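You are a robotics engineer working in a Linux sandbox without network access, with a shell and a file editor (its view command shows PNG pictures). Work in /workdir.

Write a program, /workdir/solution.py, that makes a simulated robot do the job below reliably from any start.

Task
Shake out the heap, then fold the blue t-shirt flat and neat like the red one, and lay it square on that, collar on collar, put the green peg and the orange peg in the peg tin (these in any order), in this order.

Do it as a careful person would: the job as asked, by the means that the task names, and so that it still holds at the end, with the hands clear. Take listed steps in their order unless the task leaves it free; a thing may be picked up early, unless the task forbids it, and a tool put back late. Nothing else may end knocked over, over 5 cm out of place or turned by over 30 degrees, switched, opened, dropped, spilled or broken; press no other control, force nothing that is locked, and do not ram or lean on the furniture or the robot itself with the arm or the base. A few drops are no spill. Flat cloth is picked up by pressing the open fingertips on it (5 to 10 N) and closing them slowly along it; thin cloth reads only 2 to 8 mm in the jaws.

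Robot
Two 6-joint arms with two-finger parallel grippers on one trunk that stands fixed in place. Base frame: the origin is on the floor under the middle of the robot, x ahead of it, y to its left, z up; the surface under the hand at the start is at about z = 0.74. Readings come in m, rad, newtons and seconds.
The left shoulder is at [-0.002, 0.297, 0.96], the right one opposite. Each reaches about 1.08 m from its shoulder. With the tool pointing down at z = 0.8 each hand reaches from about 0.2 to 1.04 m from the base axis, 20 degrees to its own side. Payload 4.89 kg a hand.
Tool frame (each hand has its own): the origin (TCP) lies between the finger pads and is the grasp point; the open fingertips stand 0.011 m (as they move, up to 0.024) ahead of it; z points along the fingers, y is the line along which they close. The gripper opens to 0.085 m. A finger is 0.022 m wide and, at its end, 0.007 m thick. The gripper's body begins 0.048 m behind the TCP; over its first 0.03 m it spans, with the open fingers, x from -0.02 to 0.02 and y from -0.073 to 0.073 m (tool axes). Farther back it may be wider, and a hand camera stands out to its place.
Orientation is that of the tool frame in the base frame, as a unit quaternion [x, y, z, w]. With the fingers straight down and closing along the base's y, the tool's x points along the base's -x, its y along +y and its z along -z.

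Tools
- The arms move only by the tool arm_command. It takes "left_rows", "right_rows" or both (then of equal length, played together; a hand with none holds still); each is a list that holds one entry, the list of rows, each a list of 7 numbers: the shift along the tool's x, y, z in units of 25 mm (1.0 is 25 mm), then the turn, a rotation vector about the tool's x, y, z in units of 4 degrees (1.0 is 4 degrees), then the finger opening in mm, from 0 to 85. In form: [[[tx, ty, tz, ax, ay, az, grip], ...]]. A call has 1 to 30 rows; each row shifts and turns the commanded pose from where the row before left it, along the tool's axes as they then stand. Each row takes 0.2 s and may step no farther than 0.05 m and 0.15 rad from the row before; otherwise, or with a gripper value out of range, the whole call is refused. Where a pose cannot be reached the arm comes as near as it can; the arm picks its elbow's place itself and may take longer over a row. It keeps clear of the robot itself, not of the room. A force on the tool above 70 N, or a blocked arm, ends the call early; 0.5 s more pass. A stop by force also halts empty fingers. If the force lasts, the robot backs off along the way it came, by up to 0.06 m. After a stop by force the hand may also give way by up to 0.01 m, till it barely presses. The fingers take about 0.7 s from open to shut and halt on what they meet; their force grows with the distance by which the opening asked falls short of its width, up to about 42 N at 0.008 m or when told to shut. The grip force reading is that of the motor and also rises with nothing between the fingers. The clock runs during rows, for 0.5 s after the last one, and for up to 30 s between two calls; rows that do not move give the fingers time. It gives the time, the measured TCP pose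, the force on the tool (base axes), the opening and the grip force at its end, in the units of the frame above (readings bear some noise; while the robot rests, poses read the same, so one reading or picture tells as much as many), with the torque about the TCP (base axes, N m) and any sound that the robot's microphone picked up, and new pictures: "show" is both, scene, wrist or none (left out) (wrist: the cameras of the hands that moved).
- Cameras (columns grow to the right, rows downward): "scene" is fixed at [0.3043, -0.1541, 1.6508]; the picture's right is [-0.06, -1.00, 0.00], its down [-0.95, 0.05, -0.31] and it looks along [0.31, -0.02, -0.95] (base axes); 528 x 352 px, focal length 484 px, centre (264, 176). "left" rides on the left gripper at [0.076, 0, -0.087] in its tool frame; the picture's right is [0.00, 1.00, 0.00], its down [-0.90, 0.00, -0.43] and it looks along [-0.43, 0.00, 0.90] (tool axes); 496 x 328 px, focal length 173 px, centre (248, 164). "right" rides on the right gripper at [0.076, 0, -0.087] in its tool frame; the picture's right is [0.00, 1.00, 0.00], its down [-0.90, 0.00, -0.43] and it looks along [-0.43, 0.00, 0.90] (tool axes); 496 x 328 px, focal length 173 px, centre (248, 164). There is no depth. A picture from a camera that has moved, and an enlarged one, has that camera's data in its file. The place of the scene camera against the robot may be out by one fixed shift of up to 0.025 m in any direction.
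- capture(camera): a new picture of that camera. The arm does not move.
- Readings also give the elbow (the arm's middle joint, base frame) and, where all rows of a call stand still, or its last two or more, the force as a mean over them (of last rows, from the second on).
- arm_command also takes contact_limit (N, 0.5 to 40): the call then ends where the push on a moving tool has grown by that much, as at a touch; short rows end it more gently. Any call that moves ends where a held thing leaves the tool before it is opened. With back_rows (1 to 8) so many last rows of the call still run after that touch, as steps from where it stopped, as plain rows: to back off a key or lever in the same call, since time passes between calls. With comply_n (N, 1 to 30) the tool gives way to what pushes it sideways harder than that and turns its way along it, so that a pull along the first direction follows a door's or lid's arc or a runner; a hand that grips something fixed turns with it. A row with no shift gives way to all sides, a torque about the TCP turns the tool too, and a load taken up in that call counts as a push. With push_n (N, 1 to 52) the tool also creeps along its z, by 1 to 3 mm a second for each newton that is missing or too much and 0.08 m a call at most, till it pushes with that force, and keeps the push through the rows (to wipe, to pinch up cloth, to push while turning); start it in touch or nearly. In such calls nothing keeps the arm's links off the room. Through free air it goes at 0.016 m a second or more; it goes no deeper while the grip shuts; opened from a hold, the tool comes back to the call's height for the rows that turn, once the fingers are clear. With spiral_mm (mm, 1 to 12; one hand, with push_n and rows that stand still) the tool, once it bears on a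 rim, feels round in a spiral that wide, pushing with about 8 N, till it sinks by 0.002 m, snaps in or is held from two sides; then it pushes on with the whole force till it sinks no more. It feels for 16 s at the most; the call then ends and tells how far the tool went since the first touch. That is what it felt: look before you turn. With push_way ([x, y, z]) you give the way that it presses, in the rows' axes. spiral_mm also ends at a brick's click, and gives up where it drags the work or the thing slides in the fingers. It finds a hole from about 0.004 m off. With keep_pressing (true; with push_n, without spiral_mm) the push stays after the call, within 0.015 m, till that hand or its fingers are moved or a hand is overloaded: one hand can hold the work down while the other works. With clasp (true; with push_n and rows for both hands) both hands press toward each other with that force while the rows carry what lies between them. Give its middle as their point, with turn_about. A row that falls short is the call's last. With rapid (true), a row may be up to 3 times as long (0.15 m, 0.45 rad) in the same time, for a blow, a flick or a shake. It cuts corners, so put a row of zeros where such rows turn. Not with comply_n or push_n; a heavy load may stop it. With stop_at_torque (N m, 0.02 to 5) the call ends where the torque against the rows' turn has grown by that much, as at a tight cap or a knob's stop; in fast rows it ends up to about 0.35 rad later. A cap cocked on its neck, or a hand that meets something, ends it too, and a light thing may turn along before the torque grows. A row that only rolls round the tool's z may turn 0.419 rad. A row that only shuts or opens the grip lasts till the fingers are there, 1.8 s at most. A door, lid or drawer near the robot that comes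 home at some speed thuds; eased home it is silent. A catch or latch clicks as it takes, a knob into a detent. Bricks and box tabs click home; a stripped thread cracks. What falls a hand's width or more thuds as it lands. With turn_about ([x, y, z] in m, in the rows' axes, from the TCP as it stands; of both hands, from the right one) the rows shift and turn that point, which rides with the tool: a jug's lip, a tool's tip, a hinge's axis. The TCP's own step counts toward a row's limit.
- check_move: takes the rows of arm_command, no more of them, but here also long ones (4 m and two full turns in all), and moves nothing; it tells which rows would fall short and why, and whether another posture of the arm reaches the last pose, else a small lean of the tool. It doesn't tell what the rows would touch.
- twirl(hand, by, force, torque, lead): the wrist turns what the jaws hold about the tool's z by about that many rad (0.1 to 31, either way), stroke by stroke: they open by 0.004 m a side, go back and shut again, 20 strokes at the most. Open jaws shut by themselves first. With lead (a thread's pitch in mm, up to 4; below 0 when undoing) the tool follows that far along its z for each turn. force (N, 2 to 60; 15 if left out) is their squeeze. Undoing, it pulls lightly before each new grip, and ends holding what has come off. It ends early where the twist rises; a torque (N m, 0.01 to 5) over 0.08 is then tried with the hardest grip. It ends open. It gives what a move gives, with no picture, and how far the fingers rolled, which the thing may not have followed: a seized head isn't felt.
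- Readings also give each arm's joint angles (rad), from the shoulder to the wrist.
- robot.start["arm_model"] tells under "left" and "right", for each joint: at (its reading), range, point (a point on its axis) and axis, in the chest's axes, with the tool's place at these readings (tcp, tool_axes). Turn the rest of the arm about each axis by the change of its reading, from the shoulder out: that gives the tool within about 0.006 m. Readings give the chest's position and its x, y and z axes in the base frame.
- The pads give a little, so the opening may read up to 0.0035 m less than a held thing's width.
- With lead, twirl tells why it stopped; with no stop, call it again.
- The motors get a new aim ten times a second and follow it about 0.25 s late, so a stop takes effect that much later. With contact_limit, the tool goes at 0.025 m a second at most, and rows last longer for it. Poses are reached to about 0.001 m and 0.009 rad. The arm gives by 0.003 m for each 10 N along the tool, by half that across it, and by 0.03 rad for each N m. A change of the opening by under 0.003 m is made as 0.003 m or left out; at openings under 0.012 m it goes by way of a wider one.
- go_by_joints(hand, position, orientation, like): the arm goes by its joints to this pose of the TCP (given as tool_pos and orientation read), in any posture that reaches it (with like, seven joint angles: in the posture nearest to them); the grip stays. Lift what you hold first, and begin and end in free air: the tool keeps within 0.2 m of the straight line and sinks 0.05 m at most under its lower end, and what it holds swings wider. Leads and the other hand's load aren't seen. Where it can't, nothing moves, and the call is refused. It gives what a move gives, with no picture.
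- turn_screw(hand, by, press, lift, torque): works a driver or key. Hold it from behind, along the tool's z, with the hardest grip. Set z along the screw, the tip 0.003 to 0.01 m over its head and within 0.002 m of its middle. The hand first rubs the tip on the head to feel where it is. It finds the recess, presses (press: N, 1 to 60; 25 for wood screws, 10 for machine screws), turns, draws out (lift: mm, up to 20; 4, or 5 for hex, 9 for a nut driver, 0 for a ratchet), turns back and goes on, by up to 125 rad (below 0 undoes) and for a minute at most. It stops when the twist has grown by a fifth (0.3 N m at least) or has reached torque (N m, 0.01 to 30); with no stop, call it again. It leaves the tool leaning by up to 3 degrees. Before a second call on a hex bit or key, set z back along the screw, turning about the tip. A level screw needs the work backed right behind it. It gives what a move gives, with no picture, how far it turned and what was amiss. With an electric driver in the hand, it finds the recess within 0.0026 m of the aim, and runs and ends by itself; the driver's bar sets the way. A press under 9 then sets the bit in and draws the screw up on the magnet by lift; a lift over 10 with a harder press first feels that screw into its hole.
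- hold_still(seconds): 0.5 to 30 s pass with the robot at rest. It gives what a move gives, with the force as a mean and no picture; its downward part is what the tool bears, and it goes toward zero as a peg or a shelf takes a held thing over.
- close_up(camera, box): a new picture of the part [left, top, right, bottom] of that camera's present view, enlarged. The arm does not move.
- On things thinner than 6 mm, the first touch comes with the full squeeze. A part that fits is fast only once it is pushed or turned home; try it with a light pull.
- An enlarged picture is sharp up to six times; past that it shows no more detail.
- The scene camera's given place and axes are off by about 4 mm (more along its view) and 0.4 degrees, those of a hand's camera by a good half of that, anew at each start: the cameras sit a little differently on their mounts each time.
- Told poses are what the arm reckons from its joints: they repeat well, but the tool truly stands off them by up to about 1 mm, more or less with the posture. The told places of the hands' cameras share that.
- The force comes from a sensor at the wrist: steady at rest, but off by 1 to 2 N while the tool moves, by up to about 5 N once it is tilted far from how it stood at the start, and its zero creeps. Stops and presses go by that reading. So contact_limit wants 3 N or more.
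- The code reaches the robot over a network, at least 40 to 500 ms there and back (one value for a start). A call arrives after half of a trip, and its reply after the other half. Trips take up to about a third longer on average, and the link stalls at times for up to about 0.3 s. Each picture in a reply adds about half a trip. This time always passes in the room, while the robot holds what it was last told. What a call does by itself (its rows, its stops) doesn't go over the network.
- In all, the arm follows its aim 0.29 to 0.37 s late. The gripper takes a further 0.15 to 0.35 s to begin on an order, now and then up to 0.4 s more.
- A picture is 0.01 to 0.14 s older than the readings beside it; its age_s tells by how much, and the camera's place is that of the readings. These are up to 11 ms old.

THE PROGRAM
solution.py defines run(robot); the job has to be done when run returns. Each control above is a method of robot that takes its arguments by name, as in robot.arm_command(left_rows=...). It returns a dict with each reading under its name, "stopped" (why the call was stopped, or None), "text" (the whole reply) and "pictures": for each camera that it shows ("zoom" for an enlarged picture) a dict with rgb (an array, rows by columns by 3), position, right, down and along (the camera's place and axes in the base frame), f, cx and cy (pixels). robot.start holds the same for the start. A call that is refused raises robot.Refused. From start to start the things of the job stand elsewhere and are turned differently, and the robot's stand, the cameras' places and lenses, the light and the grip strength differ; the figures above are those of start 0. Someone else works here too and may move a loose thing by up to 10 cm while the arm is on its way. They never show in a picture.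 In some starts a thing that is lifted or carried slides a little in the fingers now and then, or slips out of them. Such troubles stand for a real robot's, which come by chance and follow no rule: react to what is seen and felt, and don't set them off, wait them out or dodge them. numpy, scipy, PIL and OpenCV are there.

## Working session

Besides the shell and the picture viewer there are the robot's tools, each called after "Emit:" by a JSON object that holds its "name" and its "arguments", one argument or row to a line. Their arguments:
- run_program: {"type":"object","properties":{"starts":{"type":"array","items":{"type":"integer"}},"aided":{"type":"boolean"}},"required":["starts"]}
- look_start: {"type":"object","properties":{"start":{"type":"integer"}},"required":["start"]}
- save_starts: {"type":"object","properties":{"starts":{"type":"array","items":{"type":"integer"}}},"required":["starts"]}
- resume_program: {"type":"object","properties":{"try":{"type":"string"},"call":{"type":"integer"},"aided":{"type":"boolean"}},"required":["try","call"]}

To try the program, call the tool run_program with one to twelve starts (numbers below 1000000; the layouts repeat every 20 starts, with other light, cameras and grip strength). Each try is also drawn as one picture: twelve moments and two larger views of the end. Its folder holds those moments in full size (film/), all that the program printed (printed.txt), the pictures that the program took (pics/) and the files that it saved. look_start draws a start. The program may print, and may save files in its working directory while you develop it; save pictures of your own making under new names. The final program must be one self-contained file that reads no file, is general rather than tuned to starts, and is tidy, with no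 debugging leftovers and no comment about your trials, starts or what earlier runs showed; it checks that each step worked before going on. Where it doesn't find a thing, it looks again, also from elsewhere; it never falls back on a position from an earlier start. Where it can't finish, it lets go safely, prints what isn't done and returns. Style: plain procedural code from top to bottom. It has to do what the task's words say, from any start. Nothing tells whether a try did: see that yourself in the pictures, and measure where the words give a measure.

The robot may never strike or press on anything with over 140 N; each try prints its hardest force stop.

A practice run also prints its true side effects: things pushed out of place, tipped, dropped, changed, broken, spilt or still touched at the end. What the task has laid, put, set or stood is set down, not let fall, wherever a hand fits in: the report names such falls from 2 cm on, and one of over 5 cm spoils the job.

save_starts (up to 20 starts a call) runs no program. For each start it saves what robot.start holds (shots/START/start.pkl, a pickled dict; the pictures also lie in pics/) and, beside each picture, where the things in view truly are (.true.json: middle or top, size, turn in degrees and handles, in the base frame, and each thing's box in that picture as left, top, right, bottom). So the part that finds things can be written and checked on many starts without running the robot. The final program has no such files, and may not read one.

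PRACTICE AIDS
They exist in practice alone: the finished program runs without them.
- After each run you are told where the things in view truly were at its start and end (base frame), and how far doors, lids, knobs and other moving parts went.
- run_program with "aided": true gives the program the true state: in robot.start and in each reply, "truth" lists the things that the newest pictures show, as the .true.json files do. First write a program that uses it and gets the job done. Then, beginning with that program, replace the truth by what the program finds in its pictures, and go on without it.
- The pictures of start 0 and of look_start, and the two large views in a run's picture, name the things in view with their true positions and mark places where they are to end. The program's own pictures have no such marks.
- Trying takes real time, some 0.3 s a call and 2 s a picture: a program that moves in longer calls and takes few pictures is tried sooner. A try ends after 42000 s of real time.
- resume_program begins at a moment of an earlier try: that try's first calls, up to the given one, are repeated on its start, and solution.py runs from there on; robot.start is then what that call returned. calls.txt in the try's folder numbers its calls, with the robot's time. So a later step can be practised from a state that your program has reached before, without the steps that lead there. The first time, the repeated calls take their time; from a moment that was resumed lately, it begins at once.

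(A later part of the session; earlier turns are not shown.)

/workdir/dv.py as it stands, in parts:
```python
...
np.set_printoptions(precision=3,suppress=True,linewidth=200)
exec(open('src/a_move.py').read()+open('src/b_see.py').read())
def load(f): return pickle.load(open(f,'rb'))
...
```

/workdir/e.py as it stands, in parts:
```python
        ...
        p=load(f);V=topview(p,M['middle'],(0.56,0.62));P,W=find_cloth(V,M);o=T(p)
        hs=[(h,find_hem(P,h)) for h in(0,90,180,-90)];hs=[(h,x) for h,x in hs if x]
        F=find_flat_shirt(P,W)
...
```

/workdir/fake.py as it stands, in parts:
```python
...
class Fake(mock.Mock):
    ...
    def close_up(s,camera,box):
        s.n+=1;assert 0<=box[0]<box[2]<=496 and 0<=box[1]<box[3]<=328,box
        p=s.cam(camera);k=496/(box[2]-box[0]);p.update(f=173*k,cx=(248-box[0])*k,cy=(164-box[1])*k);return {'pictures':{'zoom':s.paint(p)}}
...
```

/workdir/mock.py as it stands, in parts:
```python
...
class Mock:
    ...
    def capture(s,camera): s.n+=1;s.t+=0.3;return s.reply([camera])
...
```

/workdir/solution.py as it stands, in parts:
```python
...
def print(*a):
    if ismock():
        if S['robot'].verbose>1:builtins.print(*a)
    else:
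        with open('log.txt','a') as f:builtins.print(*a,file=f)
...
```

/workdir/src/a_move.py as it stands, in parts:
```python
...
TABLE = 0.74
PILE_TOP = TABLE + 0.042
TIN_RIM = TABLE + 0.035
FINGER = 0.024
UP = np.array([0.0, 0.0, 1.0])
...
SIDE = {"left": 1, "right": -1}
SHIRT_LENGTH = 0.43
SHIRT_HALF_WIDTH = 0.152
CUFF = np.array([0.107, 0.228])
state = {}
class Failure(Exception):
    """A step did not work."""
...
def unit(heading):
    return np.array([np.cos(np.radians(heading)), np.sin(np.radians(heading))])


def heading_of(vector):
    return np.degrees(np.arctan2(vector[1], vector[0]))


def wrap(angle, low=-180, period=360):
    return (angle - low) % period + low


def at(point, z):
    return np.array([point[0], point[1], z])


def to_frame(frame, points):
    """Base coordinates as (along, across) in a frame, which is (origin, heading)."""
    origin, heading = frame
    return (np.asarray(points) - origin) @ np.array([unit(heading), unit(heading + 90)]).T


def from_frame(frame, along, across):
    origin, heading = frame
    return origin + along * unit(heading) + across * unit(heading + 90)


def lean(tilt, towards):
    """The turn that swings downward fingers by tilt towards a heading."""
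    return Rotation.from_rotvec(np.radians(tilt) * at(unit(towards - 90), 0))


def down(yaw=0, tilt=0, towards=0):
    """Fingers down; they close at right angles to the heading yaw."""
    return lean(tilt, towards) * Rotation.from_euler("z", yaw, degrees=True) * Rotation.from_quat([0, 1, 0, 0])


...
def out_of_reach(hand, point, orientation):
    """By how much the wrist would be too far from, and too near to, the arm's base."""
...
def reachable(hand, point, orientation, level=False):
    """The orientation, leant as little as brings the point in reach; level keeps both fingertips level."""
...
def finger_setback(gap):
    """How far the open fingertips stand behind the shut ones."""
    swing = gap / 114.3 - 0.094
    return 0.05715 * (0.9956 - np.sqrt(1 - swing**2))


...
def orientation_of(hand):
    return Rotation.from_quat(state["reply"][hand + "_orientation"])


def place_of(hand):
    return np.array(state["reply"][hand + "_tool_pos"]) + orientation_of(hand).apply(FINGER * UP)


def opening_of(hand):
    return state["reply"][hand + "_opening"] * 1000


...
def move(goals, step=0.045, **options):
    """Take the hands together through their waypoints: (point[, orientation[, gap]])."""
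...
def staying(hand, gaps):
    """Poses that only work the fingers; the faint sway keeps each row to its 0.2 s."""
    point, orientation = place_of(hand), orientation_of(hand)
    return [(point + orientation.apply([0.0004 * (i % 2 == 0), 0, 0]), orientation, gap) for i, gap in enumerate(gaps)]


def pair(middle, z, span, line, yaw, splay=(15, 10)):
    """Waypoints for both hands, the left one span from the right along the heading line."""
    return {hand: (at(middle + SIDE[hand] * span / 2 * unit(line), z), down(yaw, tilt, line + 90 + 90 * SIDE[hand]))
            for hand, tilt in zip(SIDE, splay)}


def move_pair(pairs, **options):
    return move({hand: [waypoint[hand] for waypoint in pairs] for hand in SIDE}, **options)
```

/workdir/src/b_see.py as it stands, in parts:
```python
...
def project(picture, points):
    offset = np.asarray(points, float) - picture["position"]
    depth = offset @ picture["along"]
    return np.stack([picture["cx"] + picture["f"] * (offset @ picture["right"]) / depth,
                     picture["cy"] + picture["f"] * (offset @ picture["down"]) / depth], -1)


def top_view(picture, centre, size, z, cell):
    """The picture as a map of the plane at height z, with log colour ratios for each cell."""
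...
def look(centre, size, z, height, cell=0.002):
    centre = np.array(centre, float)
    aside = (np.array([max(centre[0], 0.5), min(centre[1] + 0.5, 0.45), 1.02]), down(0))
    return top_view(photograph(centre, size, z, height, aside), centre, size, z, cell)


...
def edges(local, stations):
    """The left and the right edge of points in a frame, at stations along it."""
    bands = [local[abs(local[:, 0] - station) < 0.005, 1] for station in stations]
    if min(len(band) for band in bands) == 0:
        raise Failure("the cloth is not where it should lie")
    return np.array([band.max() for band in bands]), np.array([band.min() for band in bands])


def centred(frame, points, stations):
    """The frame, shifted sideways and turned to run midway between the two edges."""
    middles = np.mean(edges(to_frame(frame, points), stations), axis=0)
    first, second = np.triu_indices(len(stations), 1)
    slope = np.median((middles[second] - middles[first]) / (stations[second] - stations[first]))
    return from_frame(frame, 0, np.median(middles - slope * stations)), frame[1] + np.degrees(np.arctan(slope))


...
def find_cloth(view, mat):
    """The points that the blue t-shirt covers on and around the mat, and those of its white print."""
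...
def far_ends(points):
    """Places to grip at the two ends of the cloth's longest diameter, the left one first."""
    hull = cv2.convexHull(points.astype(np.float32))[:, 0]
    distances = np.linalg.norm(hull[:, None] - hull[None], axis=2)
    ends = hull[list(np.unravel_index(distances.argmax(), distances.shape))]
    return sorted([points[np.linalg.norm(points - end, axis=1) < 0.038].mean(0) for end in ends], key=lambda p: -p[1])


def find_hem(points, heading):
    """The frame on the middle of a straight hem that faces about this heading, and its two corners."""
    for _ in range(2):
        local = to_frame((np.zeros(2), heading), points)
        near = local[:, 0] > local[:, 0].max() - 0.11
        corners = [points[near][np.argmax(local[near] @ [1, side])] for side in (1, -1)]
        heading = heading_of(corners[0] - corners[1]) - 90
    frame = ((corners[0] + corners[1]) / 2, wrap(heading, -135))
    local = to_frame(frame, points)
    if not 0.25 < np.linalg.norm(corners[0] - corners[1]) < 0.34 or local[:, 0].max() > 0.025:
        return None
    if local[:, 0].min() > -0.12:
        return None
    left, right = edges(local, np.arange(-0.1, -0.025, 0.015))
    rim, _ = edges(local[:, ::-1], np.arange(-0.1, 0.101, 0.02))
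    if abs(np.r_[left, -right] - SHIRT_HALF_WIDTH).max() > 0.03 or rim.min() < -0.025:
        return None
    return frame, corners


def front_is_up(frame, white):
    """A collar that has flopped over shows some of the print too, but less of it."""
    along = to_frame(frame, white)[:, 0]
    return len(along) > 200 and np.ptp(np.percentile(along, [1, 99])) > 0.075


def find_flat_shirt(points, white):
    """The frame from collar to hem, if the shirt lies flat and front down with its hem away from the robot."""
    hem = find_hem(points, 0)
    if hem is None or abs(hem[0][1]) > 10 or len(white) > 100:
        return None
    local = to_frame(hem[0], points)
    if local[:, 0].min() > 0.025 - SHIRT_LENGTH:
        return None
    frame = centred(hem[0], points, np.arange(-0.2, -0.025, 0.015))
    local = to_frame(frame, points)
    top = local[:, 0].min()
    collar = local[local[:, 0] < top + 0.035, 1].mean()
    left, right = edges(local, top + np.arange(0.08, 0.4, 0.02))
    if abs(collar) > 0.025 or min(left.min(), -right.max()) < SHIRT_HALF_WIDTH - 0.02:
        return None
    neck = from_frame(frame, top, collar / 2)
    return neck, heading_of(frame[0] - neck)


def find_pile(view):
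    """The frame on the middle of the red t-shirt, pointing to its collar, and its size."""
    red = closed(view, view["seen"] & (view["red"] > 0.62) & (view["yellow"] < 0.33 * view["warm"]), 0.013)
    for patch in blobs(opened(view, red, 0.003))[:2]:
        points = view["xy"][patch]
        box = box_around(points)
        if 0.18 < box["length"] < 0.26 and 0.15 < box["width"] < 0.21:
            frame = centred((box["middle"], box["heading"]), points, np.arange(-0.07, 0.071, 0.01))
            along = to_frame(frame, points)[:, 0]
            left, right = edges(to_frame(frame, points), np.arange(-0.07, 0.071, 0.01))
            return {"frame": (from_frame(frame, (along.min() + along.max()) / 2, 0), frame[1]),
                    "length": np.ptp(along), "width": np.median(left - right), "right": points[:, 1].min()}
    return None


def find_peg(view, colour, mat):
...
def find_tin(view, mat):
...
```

```bash
cd /workdir/src && python3 - <<'E'
s=open('b_see.py').read()
s=s.replace('''(view["red"] > 0.62) & (view["yellow"] < 0.33 * view["warm"]), 0.013)''','''(view["red"] > 0.62) & (view["yellow"] < 0.25 * view["warm"]), 0.013)''')
s=s.replace('def find_hem(points, heading):','def find_hem(points, white, heading):')
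s=s.replace('''    if local[:, 0].min() > -0.12:
        return None
''','''    if local[:, 0].min() > -0.12 or (to_frame(frame, white)[:, 0] > -0.09).sum() > 100:
        return None
''')
s=s.replace('hem = find_hem(points, 0)','hem = find_hem(points, white, 0)')
open('b_see.py','w').write(s)
E
cat > c_cloth.py <<'E'
# ---------------------------------------------------------------- handling cloth

def holds_cloth(hands):
    return all(1.2 < opening_of(hand) < 30 for hand in hands)


def check_hold(hands):
    if not holds_cloth(hands):
        raise Failure("the cloth slipped out of the fingers")


def release(ways, gap=30):
    """Open the fingers, then lift each hand off by its shift."""
    paths = {}
    for hand, way in ways.items():
        points = [place_of(hand) + np.multiply(way, share) for share in (0.2, 0.55, 1)]
        paths[hand] = staying(hand, [gap] * 5) + [(p, reachable(hand, p, orientation_of(hand)), gap) for p in points]
    play(paths)


def pinch(grips, gap=36, thickness=0.003, clearance=0.07):
    """Press the open fingertips on the cloth at each (point, orientation) and shut them slowly."""
    goals = {}
    for hand, (point, orientation) in grips.items():
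        orientation = reachable(hand, at(point, TABLE), orientation, level=True)
        slant = 0.011 * abs(orientation.apply([1, 0, 0])[2]) + gap / 2000 * abs(orientation.apply([0, 1, 0])[2])
        touch = at(point, TABLE + thickness + 0.003 + slant) + orientation.apply(finger_setback(gap) * UP)
        goals[hand] = [(touch + clearance * UP, orientation, gap), (touch + 0.008 * UP,), (touch,)]
    move(goals)
    gaps = [gap] * 3 + list(np.linspace(gap, 0, 7)[1:]) + [0]
    play({hand: [(place_of(hand), orientation_of(hand), g) for g in gaps] for hand in grips}, push_n=7)
    if holds_cloth(grips):
        return True
    release({hand: 0.07 * UP for hand in grips}, gap)
    return False


def shake():
    """Flick the hanging shirt up and down and to and fro."""
    forward = at(unit(heading_of(place_of("left") - place_of("right")) - 90), 0)
    shifts = [0.1 * UP * share for share in (-1, -1, 0, 0, -1, -1, 0, 0)]
    shifts += [0.05 * forward * share for share in OPT["swing"]]
    play({hand: [(place_of(hand) + shift, orientation_of(hand), 0) for shift in shifts] for hand in SIDE}, rapid=True)
    check_hold(SIDE)


def turn_over(targets, rise, tilt, end_height):
    """Carry the pinched cloth over in an arch to each hand's target, leaning the hand along the way."""
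    count = max(7, int(max(np.linalg.norm(target - place_of(hand)[:2]) for hand, target in targets.items()) / 0.027))
    goals = {}
    for hand, target in targets.items():
        start = place_of(hand)
        way = at(target, TABLE + end_height) - start
        goals[hand] = [(start + way * (1 - np.cos(np.pi * share)) / 2 + rise * np.sin(np.pi * share) * UP,
                        lean(tilt[hand] * share, heading_of(-way)) * orientation_of(hand), 0)
                       for share in np.arange(1, count + 1) / count]
    move(goals, step=0.048)


def look_at_cloth(mat):
    return find_cloth(look(mat["middle"], (0.54, 0.62), TABLE + 0.005, 0.51), mat)


# ---------------------------------------------------------------- spreading the shirt

def front_shows(mat, hem):
    """Whether the scene camera sees the printed side on top of the shirt that the hands have laid."""
    picture = state["robot"].capture(camera="scene")["pictures"]["scene"]
    _, white = find_cloth(top_view(picture, mat["middle"], (0.54, 0.62), TABLE + 0.005, 0.002), mat)
    return front_is_up(hem, white)


def shake_out(mat, ends):
    """Lift the shirt by two ends, stretch and shake it, and lay it down on its front."""
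    x, y = mat["middle"] + [0, 0.02]
    line = heading_of(ends[0] - ends[1])
    span = np.linalg.norm(ends[0] - ends[1])
    grips = {"left": (ends[0], down(line - 180, 12, line - 180)), "right": (ends[1], down(line - 180, 12, line))}
    if not pinch(grips, 40, 0.005, 0.12):
        return
    splay = (25, 25)
    move_pair([pair((x, y), 0.98, span + 0.04, (line + 90) / 2, (line + 90) / 2 - 180, splay),
               pair((x + 0.05, y), 1.11, max(span + 0.04, 0.27), 90, -90, splay)])
    taut = move_pair([pair((x + 0.05, y), 1.11, 0.385, 90, -90, splay)], contact_limit=5)
    span = np.linalg.norm(place_of("left") - place_of("right")) - 0.015 * taut
    shake()
    for way in (-1, 1):
        move_pair([pair((x - way * 0.2, y), 1.0, span, 90, -90, splay),
                   pair((x + way * 0.02, y), 0.78, span, 90, -90, (15, 25)),
                   pair((x + way * 0.12, y), 0.763, span, 90, -90, (15, 25))])
        if way == 1 or not OPT["relay"] or not front_shows(mat, (mat["middle"], 0)):
            break
        move_pair([pair((x - 0.1, y), 0.95, span, 90, -90, splay), pair((x - 0.16, y), 1.1, span, 90, -90, splay)])
    release({"left": (0, 0.02, 0.08), "right": (0, -0.02, 0.08)})


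def hang_by_hem(mat, hem, front_up, neck):
    """Lift the shirt by its hem corners and lay it out from neck, or a quarter turn nearer to that."""
    (middle, heading), corners = hem
    turn = wrap(180 * front_up - heading)
    quarter = abs(turn) > 125
    if quarter:
        turn = wrap(90 - heading)
    end_line = 90 + (90 * np.sign(turn) if quarter else 0)
    line = end_line - turn
    yaw = line if max(line, end_line) < 135 else line - 180
    corners = sorted(corners, key=lambda corner: -corner @ unit(line))
    span = np.linalg.norm(corners[0] - corners[1]) - 0.04
    grips = pair(middle - 0.016 * unit(heading), TABLE, span, line, yaw)
    if not pinch({hand: (point[:2], orientation) for hand, (point, orientation) in grips.items()}):
        return
    span = np.linalg.norm(place_of("left") - place_of("right"))

    def hands(point, z, share=1.0):
        return pair(point, z, span, line + share * turn, yaw + share * turn)

    if quarter:
        x, y = min(mat["middle"][0], 0.52), neck[1]
        move_pair([hands((middle + (x, y)) / 2, 0.93, 0.2), hands((x, y), 1.08, 0.75), hands((x, y), 0.95),
                   hands((x, y + 0.09), 0.8), hands((x, y + 0.15), TABLE + 0.012)])
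        release({hand: (0, 0.01, 0.08) for hand in SIDE})
        return
    move_pair([hands((middle + (mat["middle"][0], neck[1])) / 2, 0.93, 0.35), hands(neck + [0.04, 0], 1.22)])
    shake()
    move_pair([hands(neck - [0.03, 0], 1.147), hands(neck + [0.31, 0], 0.807), hands(neck + [0.402, 0], TABLE + 0.012)])
    release({hand: (0.01, 0, 0.08) for hand in SIDE})


def top_edge(frame, points, across):
    local = to_frame(frame, points)
    return np.percentile(local[abs(local[:, 1] - across) < 0.008, 0], 0.5)


def hang_by_shoulders(frame, points, half, neck):
    """Lift the shirt by its top edge and lay it out again, towards the robot."""
    drop = np.mean([top_edge(frame, points, side * half) for side in (1, -1)]) + 0.018
    grips = {}
    for hand, tilt in (("left", 15), ("right", 5)):
        point = from_frame(frame, top_edge(frame, points, SIDE[hand] * half) + 0.018, SIDE[hand] * half)
        grips[hand] = (point, down(frame[1] + 90, tilt, frame[1] - 90 * SIDE[hand]))
    if not pinch(grips):
        return
    span = np.linalg.norm(place_of("left") - place_of("right")) + 0.004
    hang = SHIRT_LENGTH - drop
    move_pair([pair(neck + [along, 0], TABLE + z, span, 90, 90, (15, 5))
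               for along, z in ((0.17, 0.24), (0.38, hang + 0.11))])
    shake()
    move_pair([pair(neck + [along, 0], TABLE + z, span, 90, 90, (15, 5))
               for along, z in ((SHIRT_LENGTH - 0.005, hang + 0.025), (drop + 0.06, 0.08), (drop - 0.008, 0.012))])
    release({hand: 0.08 * UP for hand in SIDE})


def spread(mat, neck):
    """Work the shirt until it lies flat on its front with the collar at neck. Gives its frame and points."""
    headings = (0, 180, 90)
    for _ in range(10):
        points, white = look_at_cloth(mat)
        frame = find_flat_shirt(points, white)
        if frame is not None:
            return frame, points
        hem = next(filter(None, (find_hem(points, white, heading) for heading in headings)), None)
        if hem is None:
            shake_out(mat, far_ends(points))
            headings = (0, 180, 90)
        elif abs(hem[0][1]) < 10 and len(white) < 100 and to_frame(hem[0], points)[:, 0].min() < -0.36:
            top = from_frame(hem[0], to_frame(hem[0], points)[:, 0].min(), 0)
            hang_by_shoulders((top, hem[0][1]), points, OPT["shoulder"], neck)
        else:
            hang_by_hem(mat, hem, front_is_up(hem[0], white), neck)
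            headings = (90, 0, 180)
    raise Failure("the t-shirt would not lie flat")


# ---------------------------------------------------------------- folding

def sleeve_tip(frame, points, side):
    """The outermost point of a sleeve, as (along, outward)."""
    local = to_frame(frame, points) * [1, side]
    local = local[local[:, 0] < 0.21]
    return local[np.argmax(local @ [-0.15, 1])]


def hem_corner(frame, points, side):
    local = to_frame(frame, points) * [1, side]
    local = local[local[:, 0] > 0.28]
    return local[np.argmax(local @ [0.6, 1])]


def fold_in(frame, side, grip, target, end_height=0.014, rise=None, tilt=28, brush=0.0):
    """Take the cloth at grip and lay it at target, both as (along, outward) on one side of the frame."""
    if not pinch({"right": (from_frame(frame, grip[0], side * grip[1]), down(frame[1]))}):
        return False
    rise = rise or 0.35 * np.linalg.norm(np.subtract(grip, target))
    turn_over({"right": from_frame(frame, target[0], side * target[1])}, rise, {"right": tilt}, end_height)
    inward = at(-side * unit(frame[1] + 90), 0)
    if brush:
        start = place_of("right")
        path = staying("right", [30] * 5)
        path += [(start + inward * a + z * UP, orientation_of("right"), 30)
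                 for a, z in ((0.004, 0.008), (brush / 2, 0.008), (brush, 0.01), (brush + 0.01, 0.04), (brush + 0.01, 0.07))]
        play({"right": path})
    else:
        release({"right": 0.03 * inward + 0.07 * UP})
    return True


def rake_out(frame, side):
    """Sweep a sleeve that lies on the back outwards."""
    move({"right": [(at(from_frame(frame, 0.125, side * outward), TABLE + z), down(frame[1] + 90), 45)
                    for outward, z in ((0.07, 0.08), (0.07, 0.013), (0.2, 0.011), (0.21, 0.08))]}, step=0.025)


def lift_sleeves(frame, points):
    """Lift both sleeves so that curled ends spring out, and set them down again."""
    grips = {hand: (from_frame(frame, 0.112, side * 0.155), down(frame[1] + 90, tilt, frame[1] - 90 * side))
             for (hand, side), tilt in zip(SIDE.items(), (8, 0))}
    if not pinch(grips):
        return
    move({hand: [(at(from_frame(frame, 0.112, side * outward), TABLE + z), orientation_of(hand), 0)
                 for outward, z in ((0.135, 0.05), (0.14, 0.075), (0.158, 0.06), (0.157, 0.035), (0.15, 0.008))]
          for hand, side in SIDE.items()}, step=0.02)
    release({hand: 0.07 * UP for hand in SIDE}, 38)


def fold_sleeve(mat, frame, points, side, half):
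    tip = sleeve_tip(frame, points, side)
    length = tip[1]
    if OPT["sleeve"] == "V" and 0.172 < tip[1] < 0.21:
        if fold_in(frame, side, (0.115, 0.15), (0.108, 0.095), 0.012, rise=0.065, tilt=0):
            points, _ = look_at_cloth(mat)
            tip = sleeve_tip(frame, points, side)
            length = CUFF[1] - 0.008
    local = to_frame(frame, points) * [1, side]
    along = np.median(local[np.linalg.norm(local - tip, axis=1) < 0.035, 0])
    outward = local[abs(local[:, 0] - along) < 0.008, 1].max()
    length += outward - tip[1]
    fold_in(frame, side, (along, outward - 0.017), (min(along, 0.125) - 0.005, 2 * (half + 0.005) - (length - 0.017)),
            0.014 if side == 1 else 0.02, brush=OPT["brush"])


def fold_hem_corner(frame, points, side, half, length):
    corner = hem_corner(frame, points, side)
    fold_in(frame, side, corner - [0.022, 0.015], (length - 0.024, 2 * (half - 0.003) - (SHIRT_HALF_WIDTH - 0.017)))


def fold_sides(mat, frame, points, width):
    """Fold both sides in, sleeve and hem corner in turn, to leave a strip of this width."""
    length = np.percentile(to_frame(frame, points)[:, 0], 99.5)
    body = np.arange(0.23, 0.39, 0.02)
    right_edge = np.median(edges(to_frame(frame, points), body)[1])
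    half = width / 2
    for side in (1, -1):
        parts = list(OPT["order"])
        for _ in range(5):
            left, right = edges(to_frame(frame, points), np.arange(0.05, 0.39, 0.01))
            excess = (left if side == 1 else -right) - half
            if not parts and excess.max() < 0.017:
                break
            part = parts.pop(0) if parts else "s" if excess.argmax() < 17 else "h"
            if part == "s":
                fold_sleeve(mat, frame, points, side, half)
            else:
                fold_hem_corner(frame, points, side, half, length)
            points, _ = look_at_cloth(mat)
        else:
            raise Failure("a side would not stay folded")
        if side == 1:
            left, right = edges(to_frame(frame, points), body)
            drift = np.clip(np.median(right) - right_edge, -0.015, 0.015)
            left = edges(to_frame(frame, points), np.arange(0.06, 0.39, 0.02))[0]
            half = np.clip(width - (np.median(left) - drift), half - 0.006, half + 0.006)
            frame = (from_frame(frame, 0, drift), frame[1])
    return centred(frame, points, np.arange(0.05, 0.39, 0.02)), points


def fold_in_half(mat, frame, points):
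    """Take the strip by its shoulders and lay them over the hem. Gives where the bundle should lie."""
    length = np.percentile(to_frame(frame, points)[:, 0], 99.5)
    left, right = edges(to_frame(frame, points), [0.045])
    across = {"left": left[0] - OPT["inset"], "right": right[0] + OPT["inset"]}
    for inset in (0.016, 0.024, None):
        if inset is None:
            raise Failure("the shoulders could not be gripped")
        grips = {hand: (from_frame(frame, top_edge(frame, points, across[hand]) + inset, across[hand]),
                        down(frame[1] + 90, tilt, frame[1] - 90 * SIDE[hand]))
                 for hand, tilt in (("left", 20), ("right", 4))}
        if pinch(grips, thickness=0.007):
            break
    back = max(0.02, from_frame(frame, length, 0)[0] - min(0.68, mat["high"][0] - 0.1))
    pull = at(-(back - 0.01) * unit(frame[1]), 0.04)
    move({hand: [(place_of(hand) + pull,)] for hand in SIDE}, step=0.02)
    targets = {hand: from_frame(frame, length - back + OPT["over"], across[hand]) for hand in SIDE}
    turn_over(targets, 0.115, {"left": 0, "right": 15}, 0.02)
    check_hold(SIDE)
    release({hand: at(0.015 * unit(frame[1]), 0.07) for hand in SIDE})
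    return from_frame(frame, length - back - 0.085, 0), frame[1]


def measure_bundle(frame, points):
    """The frame on the middle of the bundle's fold, pointing to its collar, its size and what sticks out."""
    stations = to_frame(frame, points)[:, 0].min() + np.arange(0.03, 0.17, 0.01)
    frame = centred(frame, points, stations)
    local = to_frame(frame, points)
    left, right = edges(local, stations)
    across = np.arange(-0.06, 0.061, 0.01)
    slope, fold = np.polyfit(across, edges(local[:, ::-1], across)[1], 1)
    width = np.median(left - right)
    return {"frame": (from_frame(frame, fold, 0), frame[1] - np.degrees(slope) / 2), "width": width,
            "length": local[:, 0].max() - fold, "excess": abs(local[:, 1]).max() - width / 2}


def grip_across(hand, heading, tilt, splay):
    """Fingers that close along the heading, lean towards it by tilt and towards the other hand by splay."""
    return lean(tilt, heading) * down(heading + 90, splay[hand], heading - 90 * SIDE[hand])


def scoop(frame):
    """Slide one finger of each hand under the bundle's fold and shut the other on top of it."""
    approach, closing = {}, {}
    for hand, side in SIDE.items():
        orientation = reachable(hand, at(frame[0], TABLE), grip_across(hand, frame[1], 22, {"left": 22, "right": 8}))
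        jaw = orientation.apply([0, 1, 0]) * np.sign(orientation.apply([0, 1, 0])[2])
        z = TABLE + 0.0015 + 0.007 * jaw[2] + 0.011 * abs(orientation.apply([1, 0, 0])[2])
        points = [at(from_frame(frame, 0.018 - 0.03 * gap / 60, side * 0.056), z) + jaw * max(gap, 12) / 2000
                  + orientation.apply(finger_setback(max(gap, 12)) * UP) for gap in np.linspace(60, 0, 9)]
        approach[hand] = [(points[0] + 0.08 * UP, orientation, 60), (points[0] + 0.01 * UP,), (points[0],)]
        closing[hand] = [(point, orientation, gap) for point, gap in zip(points, np.linspace(60, 0, 9))][1:]
        closing[hand] += [(points[-1] + 0.001 * i * UP, orientation, 0) for i in range(1, 5)]
    move(approach)
    play(closing)
    return holds_cloth(SIDE)


def stack(bundle, pile):
    """Carry the bundle by its fold, touch its collar down on the pile's and lay it back."""
    if not scoop(bundle["frame"]):
        raise Failure("the folded t-shirt could not be gripped")
    middle, heading = pile["frame"]
    fold = (from_frame(pile["frame"], -(bundle["length"] + pile["length"]) / 4, 0), heading)
    held = to_frame(bundle["frame"], [place_of(hand)[:2] for hand in SIDE])
    splay, tilt = room_at(fold)
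    hang = bundle["length"] - 0.015

    def hands(frame, along, z, tilt, splay):
        return {hand: (at(from_frame(frame, along, across), z), grip_across(hand, frame[1], tilt, splay))
                for hand, across in zip(SIDE, held[:, 1])}

    start = {"left": 22, "right": 8}
    move_pair([hands(bundle["frame"], 0.1, TABLE + 0.135, 11, start),
               hands(bundle["frame"], 0.15, PILE_TOP + hang + 0.035, 0, start)])
    check_hold(SIDE)
    move_pair([hands(fold, hang + 0.012, PILE_TOP + hang + 0.03, 0, splay), hands(fold, hang + 0.004, PILE_TOP + hang - 0.02, 0, splay),
               hands(fold, 0.06, PILE_TOP + 0.045, tilt, splay), hands(fold, OPT["end"], PILE_TOP + 0.014, tilt, splay)], step=0.035)
    check_hold(SIDE)
    back = at(-unit(heading), 0)
    paths = {}
    for hand in SIDE:
        start, orientation = place_of(hand), orientation_of(hand)
        paths[hand] = [(start + (0.02 * back + 0.014 * UP) * share, orientation, 50 * share) for share in np.linspace(0.2, 1, 5)]
        paths[hand] += [(start + a * back + z * UP, orientation, 50) for a, z in ((0.021, 0.015), (0.022, 0.022), (0.024, 0.045), (0.024, 0.08))]
    play({hand: [(p, reachable(hand, p, o), g) for p, o, g in path] for hand, path in paths.items()})


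def room_at(fold):
    """The splay of the hands and the greatest tilt that keep the left wrist off its base at the pile's near edge."""
    point = at(from_frame(fold, -0.01, 0.056), PILE_TOP)
    for tilt, left in ((22, 22), (22, 10), (15, 5), (10, 0), (5, -5), (0, -5), (0, -10)):
        splay = {"left": left, "right": 30 - left}
        if out_of_reach("left", point, grip_across("left", fold[1], tilt, splay))[1] <= 0:
            break
    return splay, tilt


E
cat > d_job.py <<'E'
# ---------------------------------------------------------------- the job

def search(find, centre, size, z, height, cell, name):
    """Look for a thing around a place, and again from higher up and from either side."""
    for shift, widen in ((0, 1), (0, 1.3), (0.1, 1.3), (-0.1, 1.3)):
        view = look(np.add(centre, (0, shift)), np.multiply(size, widen), z, min(height * widen, 0.6), cell)
        found = find(view)
        if found is not None:
            return found
    raise Failure(f"{name} is not to be seen")


def locate_pile(centre):
    return search(find_pile, centre, (0.36, 0.4), PILE_TOP - 0.007, 0.36, 0.0015, "the red t-shirt")


def do_shirt(mat):
    pile = locate_pile(mat["middle"] + [-0.11, 0.4])
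    neck = np.array([max(0.306, mat["low"][0]), min(mat["middle"][1] + 0.045, pile["right"] - 0.265)])
    frame, points = spread(mat, neck)
    if OPT["sleeve"] == "W":
        hang_by_shoulders(frame, points, OPT["shoulder"], neck)
        frame, points = spread(mat, neck)
    for side in (1, -1):
        if sleeve_tip(frame, points, side)[1] < 0.172:
            rake_out(frame, side)
            points, _ = look_at_cloth(mat)
    if OPT["sleeve"] == "U":
        lift_sleeves(frame, points)
        points, _ = look_at_cloth(mat)
    frame, points = fold_sides(mat, frame, points, pile["width"] + 0.01)
    frame = fold_in_half(mat, frame, points)
    pile = locate_pile(pile["frame"][0])
    points, _ = find_cloth(look(frame[0], (0.34, 0.34), TABLE + 0.018, 0.42, 0.0015), mat)
    stack(measure_bundle(frame, points), pile)
    look(pile["frame"][0], (0.34, 0.34), PILE_TOP + 0.016, 0.42, 0.0015)


def put_peg(mat, colour, side):
    """Stand a peg along the tin, on one side of its middle line."""
    around = mat["middle"] + [0.08, 0.39]
    for _ in range(4):
        tin = search(lambda view: find_tin(view, mat), around, (0.26, 0.36), TIN_RIM, 0.28, 0.001, "the peg tin")
        peg = search(lambda view: find_peg(view, colour, mat), around, (0.26, 0.36), TABLE + 0.012, 0.3, 0.001, f"the {colour} peg")
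        grip = at(peg["middle"], TABLE + 0.007)
        move({"right": [(grip + 0.09 * UP, down(peg["heading"]), 34), (grip + 0.01 * UP,), (grip,)]})
        play({"right": staying("right", [13] * 6)})
        heading = wrap(tin["heading"], 0, 180)
        spot = from_frame((tin["middle"], heading), 0, side * 0.0095)
        orientation = down(heading, 8, heading + 90 * side)
        move({"right": [(at(grip, TIN_RIM + 0.05),), (at(spot, TIN_RIM + 0.05), orientation), (at(spot, TIN_RIM + 0.015),)]})
        move({"right": [(at(spot, TABLE + 0.014),)]}, contact_limit=4)
        play({"right": staying("right", [22] * 5)})
        move({"right": [(at(spot, TIN_RIM + 0.05),)]}, step=0.025)
        return


def run(robot):
    state.update(robot=robot, reply=robot.start, gap={hand: 85 for hand in SIDE})
    mat = search(find_mat, (0.52, -0.37), (0.8, 0.92), TABLE, 0.57, 0.003, "the heap on its mat")
    do_shirt(mat)
    put_peg(mat, "green", -1)
    put_peg(mat, "orange", 1)
    look(mat["middle"] + [0.08, 0.39], (0.26, 0.36), TABLE + 0.012, 0.3)
E
cat > z_dev.py <<'E'


# ================================================================ development harness
import os, pickle, builtins, traceback, sys
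np.set_printoptions(precision=3, suppress=True, linewidth=200)
D = dict(n=0, k=0, truth=[], tag='mat', stack=[])
def ismock(): return type(state['robot'].inner).__name__ == 'Mock'
def log(*a):
    if ismock():
        if os.environ.get('LOUD'): builtins.print(*a)
    else:
        with open('log.txt', 'a') as f: builtins.print(*a, file=f)
def truth(name='blue t-shirt'): return next((o for o in D['truth'] if o['name'] == name and 'centre' in o), None)
def merge(r):
    T = r.get('truth')
    if not T or not r.get('pictures'): return
    if isinstance(T, dict): T = T['things']
    T = [o for o in T if 'centre' in o]
    D['truth'] = T + [o for o in D['truth'] if o['name'] not in [t['name'] for t in T]]
def keep(pic, tag):
    if ismock(): return
    D['k'] += 1
    pickle.dump({**{k: np.array(v) for k, v in pic.items()}, 'truth': D['truth'], 'call': D['n']}, open(f"k{D['k']:02d}_{tag}.pkl", 'wb'))
class Spy:
    def __init__(s, inner): s.inner = inner; s.start = inner.start; s.Refused = inner.Refused; merge(inner.start)
    def __getattr__(s, name):
        def call(**kw):
            r = getattr(s.inner, name)(**kw); D['n'] += 1; merge(r)
            if name == 'arm_command':
                t = f"{D['n']} {'/'.join(D['stack'][-2:])} t={r['time_s']:.1f} "
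                for h in SIDE:
                    if h + '_rows' in kw:
                        p = np.array(r[h + '_tool_pos']) + Rotation.from_quat(r[h + '_orientation']).apply(FINGER * UP)
                        t += f"{h[0]}:{p} F{np.round(r[h + '_ft_force']).astype(int)} o={r[h + '_opening'] * 1000:.1f} "
                log(t, r['stopped'] or '')
            if name == 'close_up' and not D.get('quiet'):
                keep(r['pictures']['zoom'], D['tag']); o = truth()
                if o and not ismock(): log('    seen', D['tag'], 'top', o['top_z'], 'open', o['lies_open'])
                if D['tag'] in OBLIQUE and D.get('looking'): oblique('left', D['looking'], 0.4 if D['tag'] != 'half' else 0.26, 'o' + D['tag'])
                D['tag'] = 'look'
            if name == 'capture' and kw['camera'] == 'scene': keep(r['pictures']['scene'], 'scene')
            return r
        return call
def oblique(h, c, size, tag):
    if ismock(): return
    pic = state['reply']['pictures'][h]
    uv = project(pic, [(c[0] + a * size / 2, c[1] + b * size / 2, z) for a in (-1, 1) for b in (-1, 1) for z in (0.74, 0.83)])
    lo, hi = uv.min(0), uv.max(0); w = min(496, max(hi[0] - lo[0], (hi[1] - lo[1]) * 496 / 328)); s = np.array([w, w * 328 / 496])
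    lo = np.clip((lo + hi - s) / 2, 0, np.array([496, 328]) - s); D['quiet'] = 1
    keep(state['robot'].close_up(camera=h, box=[int(round(v)) for v in (*lo, *(lo + s))])['pictures']['zoom'], tag); D['quiet'] = 0
OBLIQUE = ()
def traced(name, tag=None, show=False):
    f = globals()[name]
    def g(*a, **k):
        D['stack'].append(name)
        try: r = f(*a, **k)
        finally: D['stack'].pop()
        if tag: D['tag'] = tag
        if show: log('    ', name, '->', r if not isinstance(r, tuple) or np.size(r[1]) < 20 else r[0])
        if ismock() and hasattr(state['robot'].inner, 'after'): r = state['robot'].inner.after(name, a, k, r)
        return r
    globals()[name] = g
for _n, _t in dict(shake_out='lay1', hang_by_hem='hem', hang_by_shoulders='shoulders', rake_out='rake', lift_sleeves='lifted', fold_in='stage',
                   fold_sleeve='sleeve', fold_hem_corner='corner', fold_in_half='pile', stack='end', put_peg='peg', locate_pile='half', look=None, pinch=None, release=None,
                   shake=None, turn_over=None, scoop=None).items():
    if _n in globals(): traced(_n, _t)
for _n in ('find_mat', 'find_pile', 'find_flat_shirt', 'measure_bundle', 'sleeve_tip', 'room_at', 'find_tin', 'find_peg', 'front_is_up'):
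    if _n in globals(): traced(_n, show=True)
_play = play
def play(paths, **k):
    r = _play(paths, **k)
    for h, P in paths.items():
        e = np.linalg.norm(place_of(h) - P[-1][0])
        if e > 0.008 and 'push_n' not in k and 'contact_limit' not in k: log('    SHORT', h, round(e, 3))
    return r
def slot(name=''):
    for i in range(99):
        try: os.close(os.open(f'/workdir/slots/{name}{i}', os.O_CREAT | os.O_EXCL)); return i
        except FileExistsError: pass
_run = run
def run(robot):
    state['robot'] = robot = Spy(robot)
    setup()
    try: _run(robot)
    except Exception:
        if ismock(): raise
        log(traceback.format_exc()); builtins.print('crashed')
E
cat > y_round.py <<'E'


OPT = dict(relay=1, sleeve='N', order='sh', brush=0, shoulder=0.145, inset=0.02, over=0.025, end=0.012, swing=())
SW = (1, -1, 1, -1, 0, 0, 0, 0)
VAR = {-1: [dict(sleeve='V'), dict(sleeve='U', brush=0.035), dict(sleeve='W', swing=SW), dict(sleeve='N', brush=0.035, order='hs', swing=SW),
            dict(sleeve='V', brush=0.035, order='hs', swing=SW), dict(sleeve='W', shoulder=0.16, brush=0.035), dict(sleeve='U', swing=SW)],
       1: [dict(sleeve='V', swing=SW), dict(sleeve='U'), dict(sleeve='N'), dict(sleeve='N', relay=0, brush=0.035), dict(sleeve='W', shoulder=0.13, order='hs')]}
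def setup():
    global front_shows
    o = truth(); sg = int(np.sign(o['own_corners'][2][1] - o['centre'][1]))
    k = int(os.environ['VARIANT']) if ismock() else slot('p' if sg > 0 else 'm')
    OPT.update(VAR[sg][k % len(VAR[sg])]); log(sg, OPT)
    seen = front_shows
    def front_shows(mat, hem):
        if not ismock():
            try: log('    scene says', seen(mat, hem))
            except Exception as e: log('    scene fails', repr(e))
        return sg > 0
    global stack, fold_sides
    _stack, _sides = stack, fold_sides
    def side_view(c, size, tag):
        if ismock(): return
        move({'left': [(np.array([c[0] + 0.05, 0.45, 1.05]), down(0), 36)], 'right': [(np.array([c[0], c[1] - 0.28, 0.95]), down(-90, 40, 90), 85)]})
        move({'right': [(np.array([c[0], c[1] - 0.28, 0.83]), down(-90, 65, 90))]}, show='wrist'); oblique('right', c, size, tag); log('    ', truth())
        move({'right': [(np.array([c[0], c[1] - 0.28, 0.97]), down(-60, 20, 90))]})
    def stack(bundle, pile):
        _stack(bundle, pile)
        move_pair([{h: (place_of(h) + [0.05, 0.03 * SIDE[h], 0.08],) for h in SIDE}])
        side_view(pile['frame'][0], 0.26, 'oend'); D['tag'] = 'end'
E
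cd /workdir; cat > build.sh <<'E'
cat src/a_move.py src/b_see.py src/c_cloth.py src/d_job.py > main.py
cat main.py src/z_dev.py src/y_round.py > solution.py
E
sh build.sh; python3 e.py 2>&1 | grep -c pile; sed -i 's/find_hem(P,h)/find_hem(P,W,h)/' e.py; python3 e.py | head -24 | cut -c1-150
```

```text
0
240 | lay1 hems [(0, 1, 'UP')] | side hems [] | lay2 hems [(0, -2, 'dn')]  
      pile [-3.  1.] 1.4 0.218 0.174
245 | lay1 hems [(0, -1, 'UP')] | side hems [] | lay2 hems [(0, -4, 'dn')]  
      pile [-2.  1.] 2.3 0.215 0.171
246 | lay1 hems [(0, 2, 'dn'), (90, 79, 'UP')] | lay2 hems [(0, 2, 'dn')] flat [16. 12.] 3 | lay3 hems [(0, -1, 'dn')] flat [  7. -19.] -2  
      pile [ 2. -2.] 1.8 0.216 0.173
247 | lay1 hems [(0, -4, 'dn')] | lay2 hems [(0, 1, 'dn')] flat [15.  3.] 1 | lay3 hems [(0, -1, 'dn')] flat [10. -1.] 0  
      pile [-16.  -0.] 0.6 0.238 0.168
249 | lay1 hems [(0, 2, 'dn'), (90, 79, 'UP')] | lay2 hems [(0, 2, 'dn')] flat [16.  7.] 2  
      pile [-3.  0.] 1.6 0.214 0.171
252 | lay1 hems [(0, -3, 'dn')] | lay2 hems [(0, 0, 'dn')] flat [11.  8.] 1 | lay3 hems [(0, 1, 'dn')] flat [10.  4.] 2  
      pile [ 0. -2.] 1.5 0.218 0.174
253 | lay1 hems [(0, -3, 'dn')] | lay2 hems [(0, 1, 'dn')] flat [12. -4.] 0 | lay3 hems [(0, 0, 'dn')] flat [12. -4.] -1  
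      pile [-0.  4.] 2.0 0.212 0.169
255 | lay1 hems [(0, -2, 'dn'), (90, 76, 'UP')] | lay2 hems [(0, 1, 'dn')]  
      pile [-1.  1.] 2.1 0.215 0.17
256 | lay1 hems [(0, -3, 'dn')] | lay2 hems [(0, 0, 'dn')] flat [14.  3.] 2  
      pile [-0.  1.] 1.5 0.218 0.174
257 | lay1 hems [(0, 4, 'UP')] | side hems [(90, 93, 'UP')] | lay2 hems [(0, -4, 'dn')] | lay3 hems [(0, 4, 'dn')]  
      pile [ 2. -0.] 1.2 0.214 0.17
258 | lay1 hems [(0, 1, 'dn')] | lay2 hems [(0, 1, 'dn')] flat [ 8. 10.] 1 | lay3 hems [(0, -2, 'dn')] flat [6. 3.] -0  
      pile [ 1. -1.] 1.7 0.211 0.167
259 | lay1 hems [(0, 5, 'UP')] | side hems [] | lay2 hems [(0, -1, 'dn')]  
      pile [-4. -1.] 1.5 0.215 0.174
```

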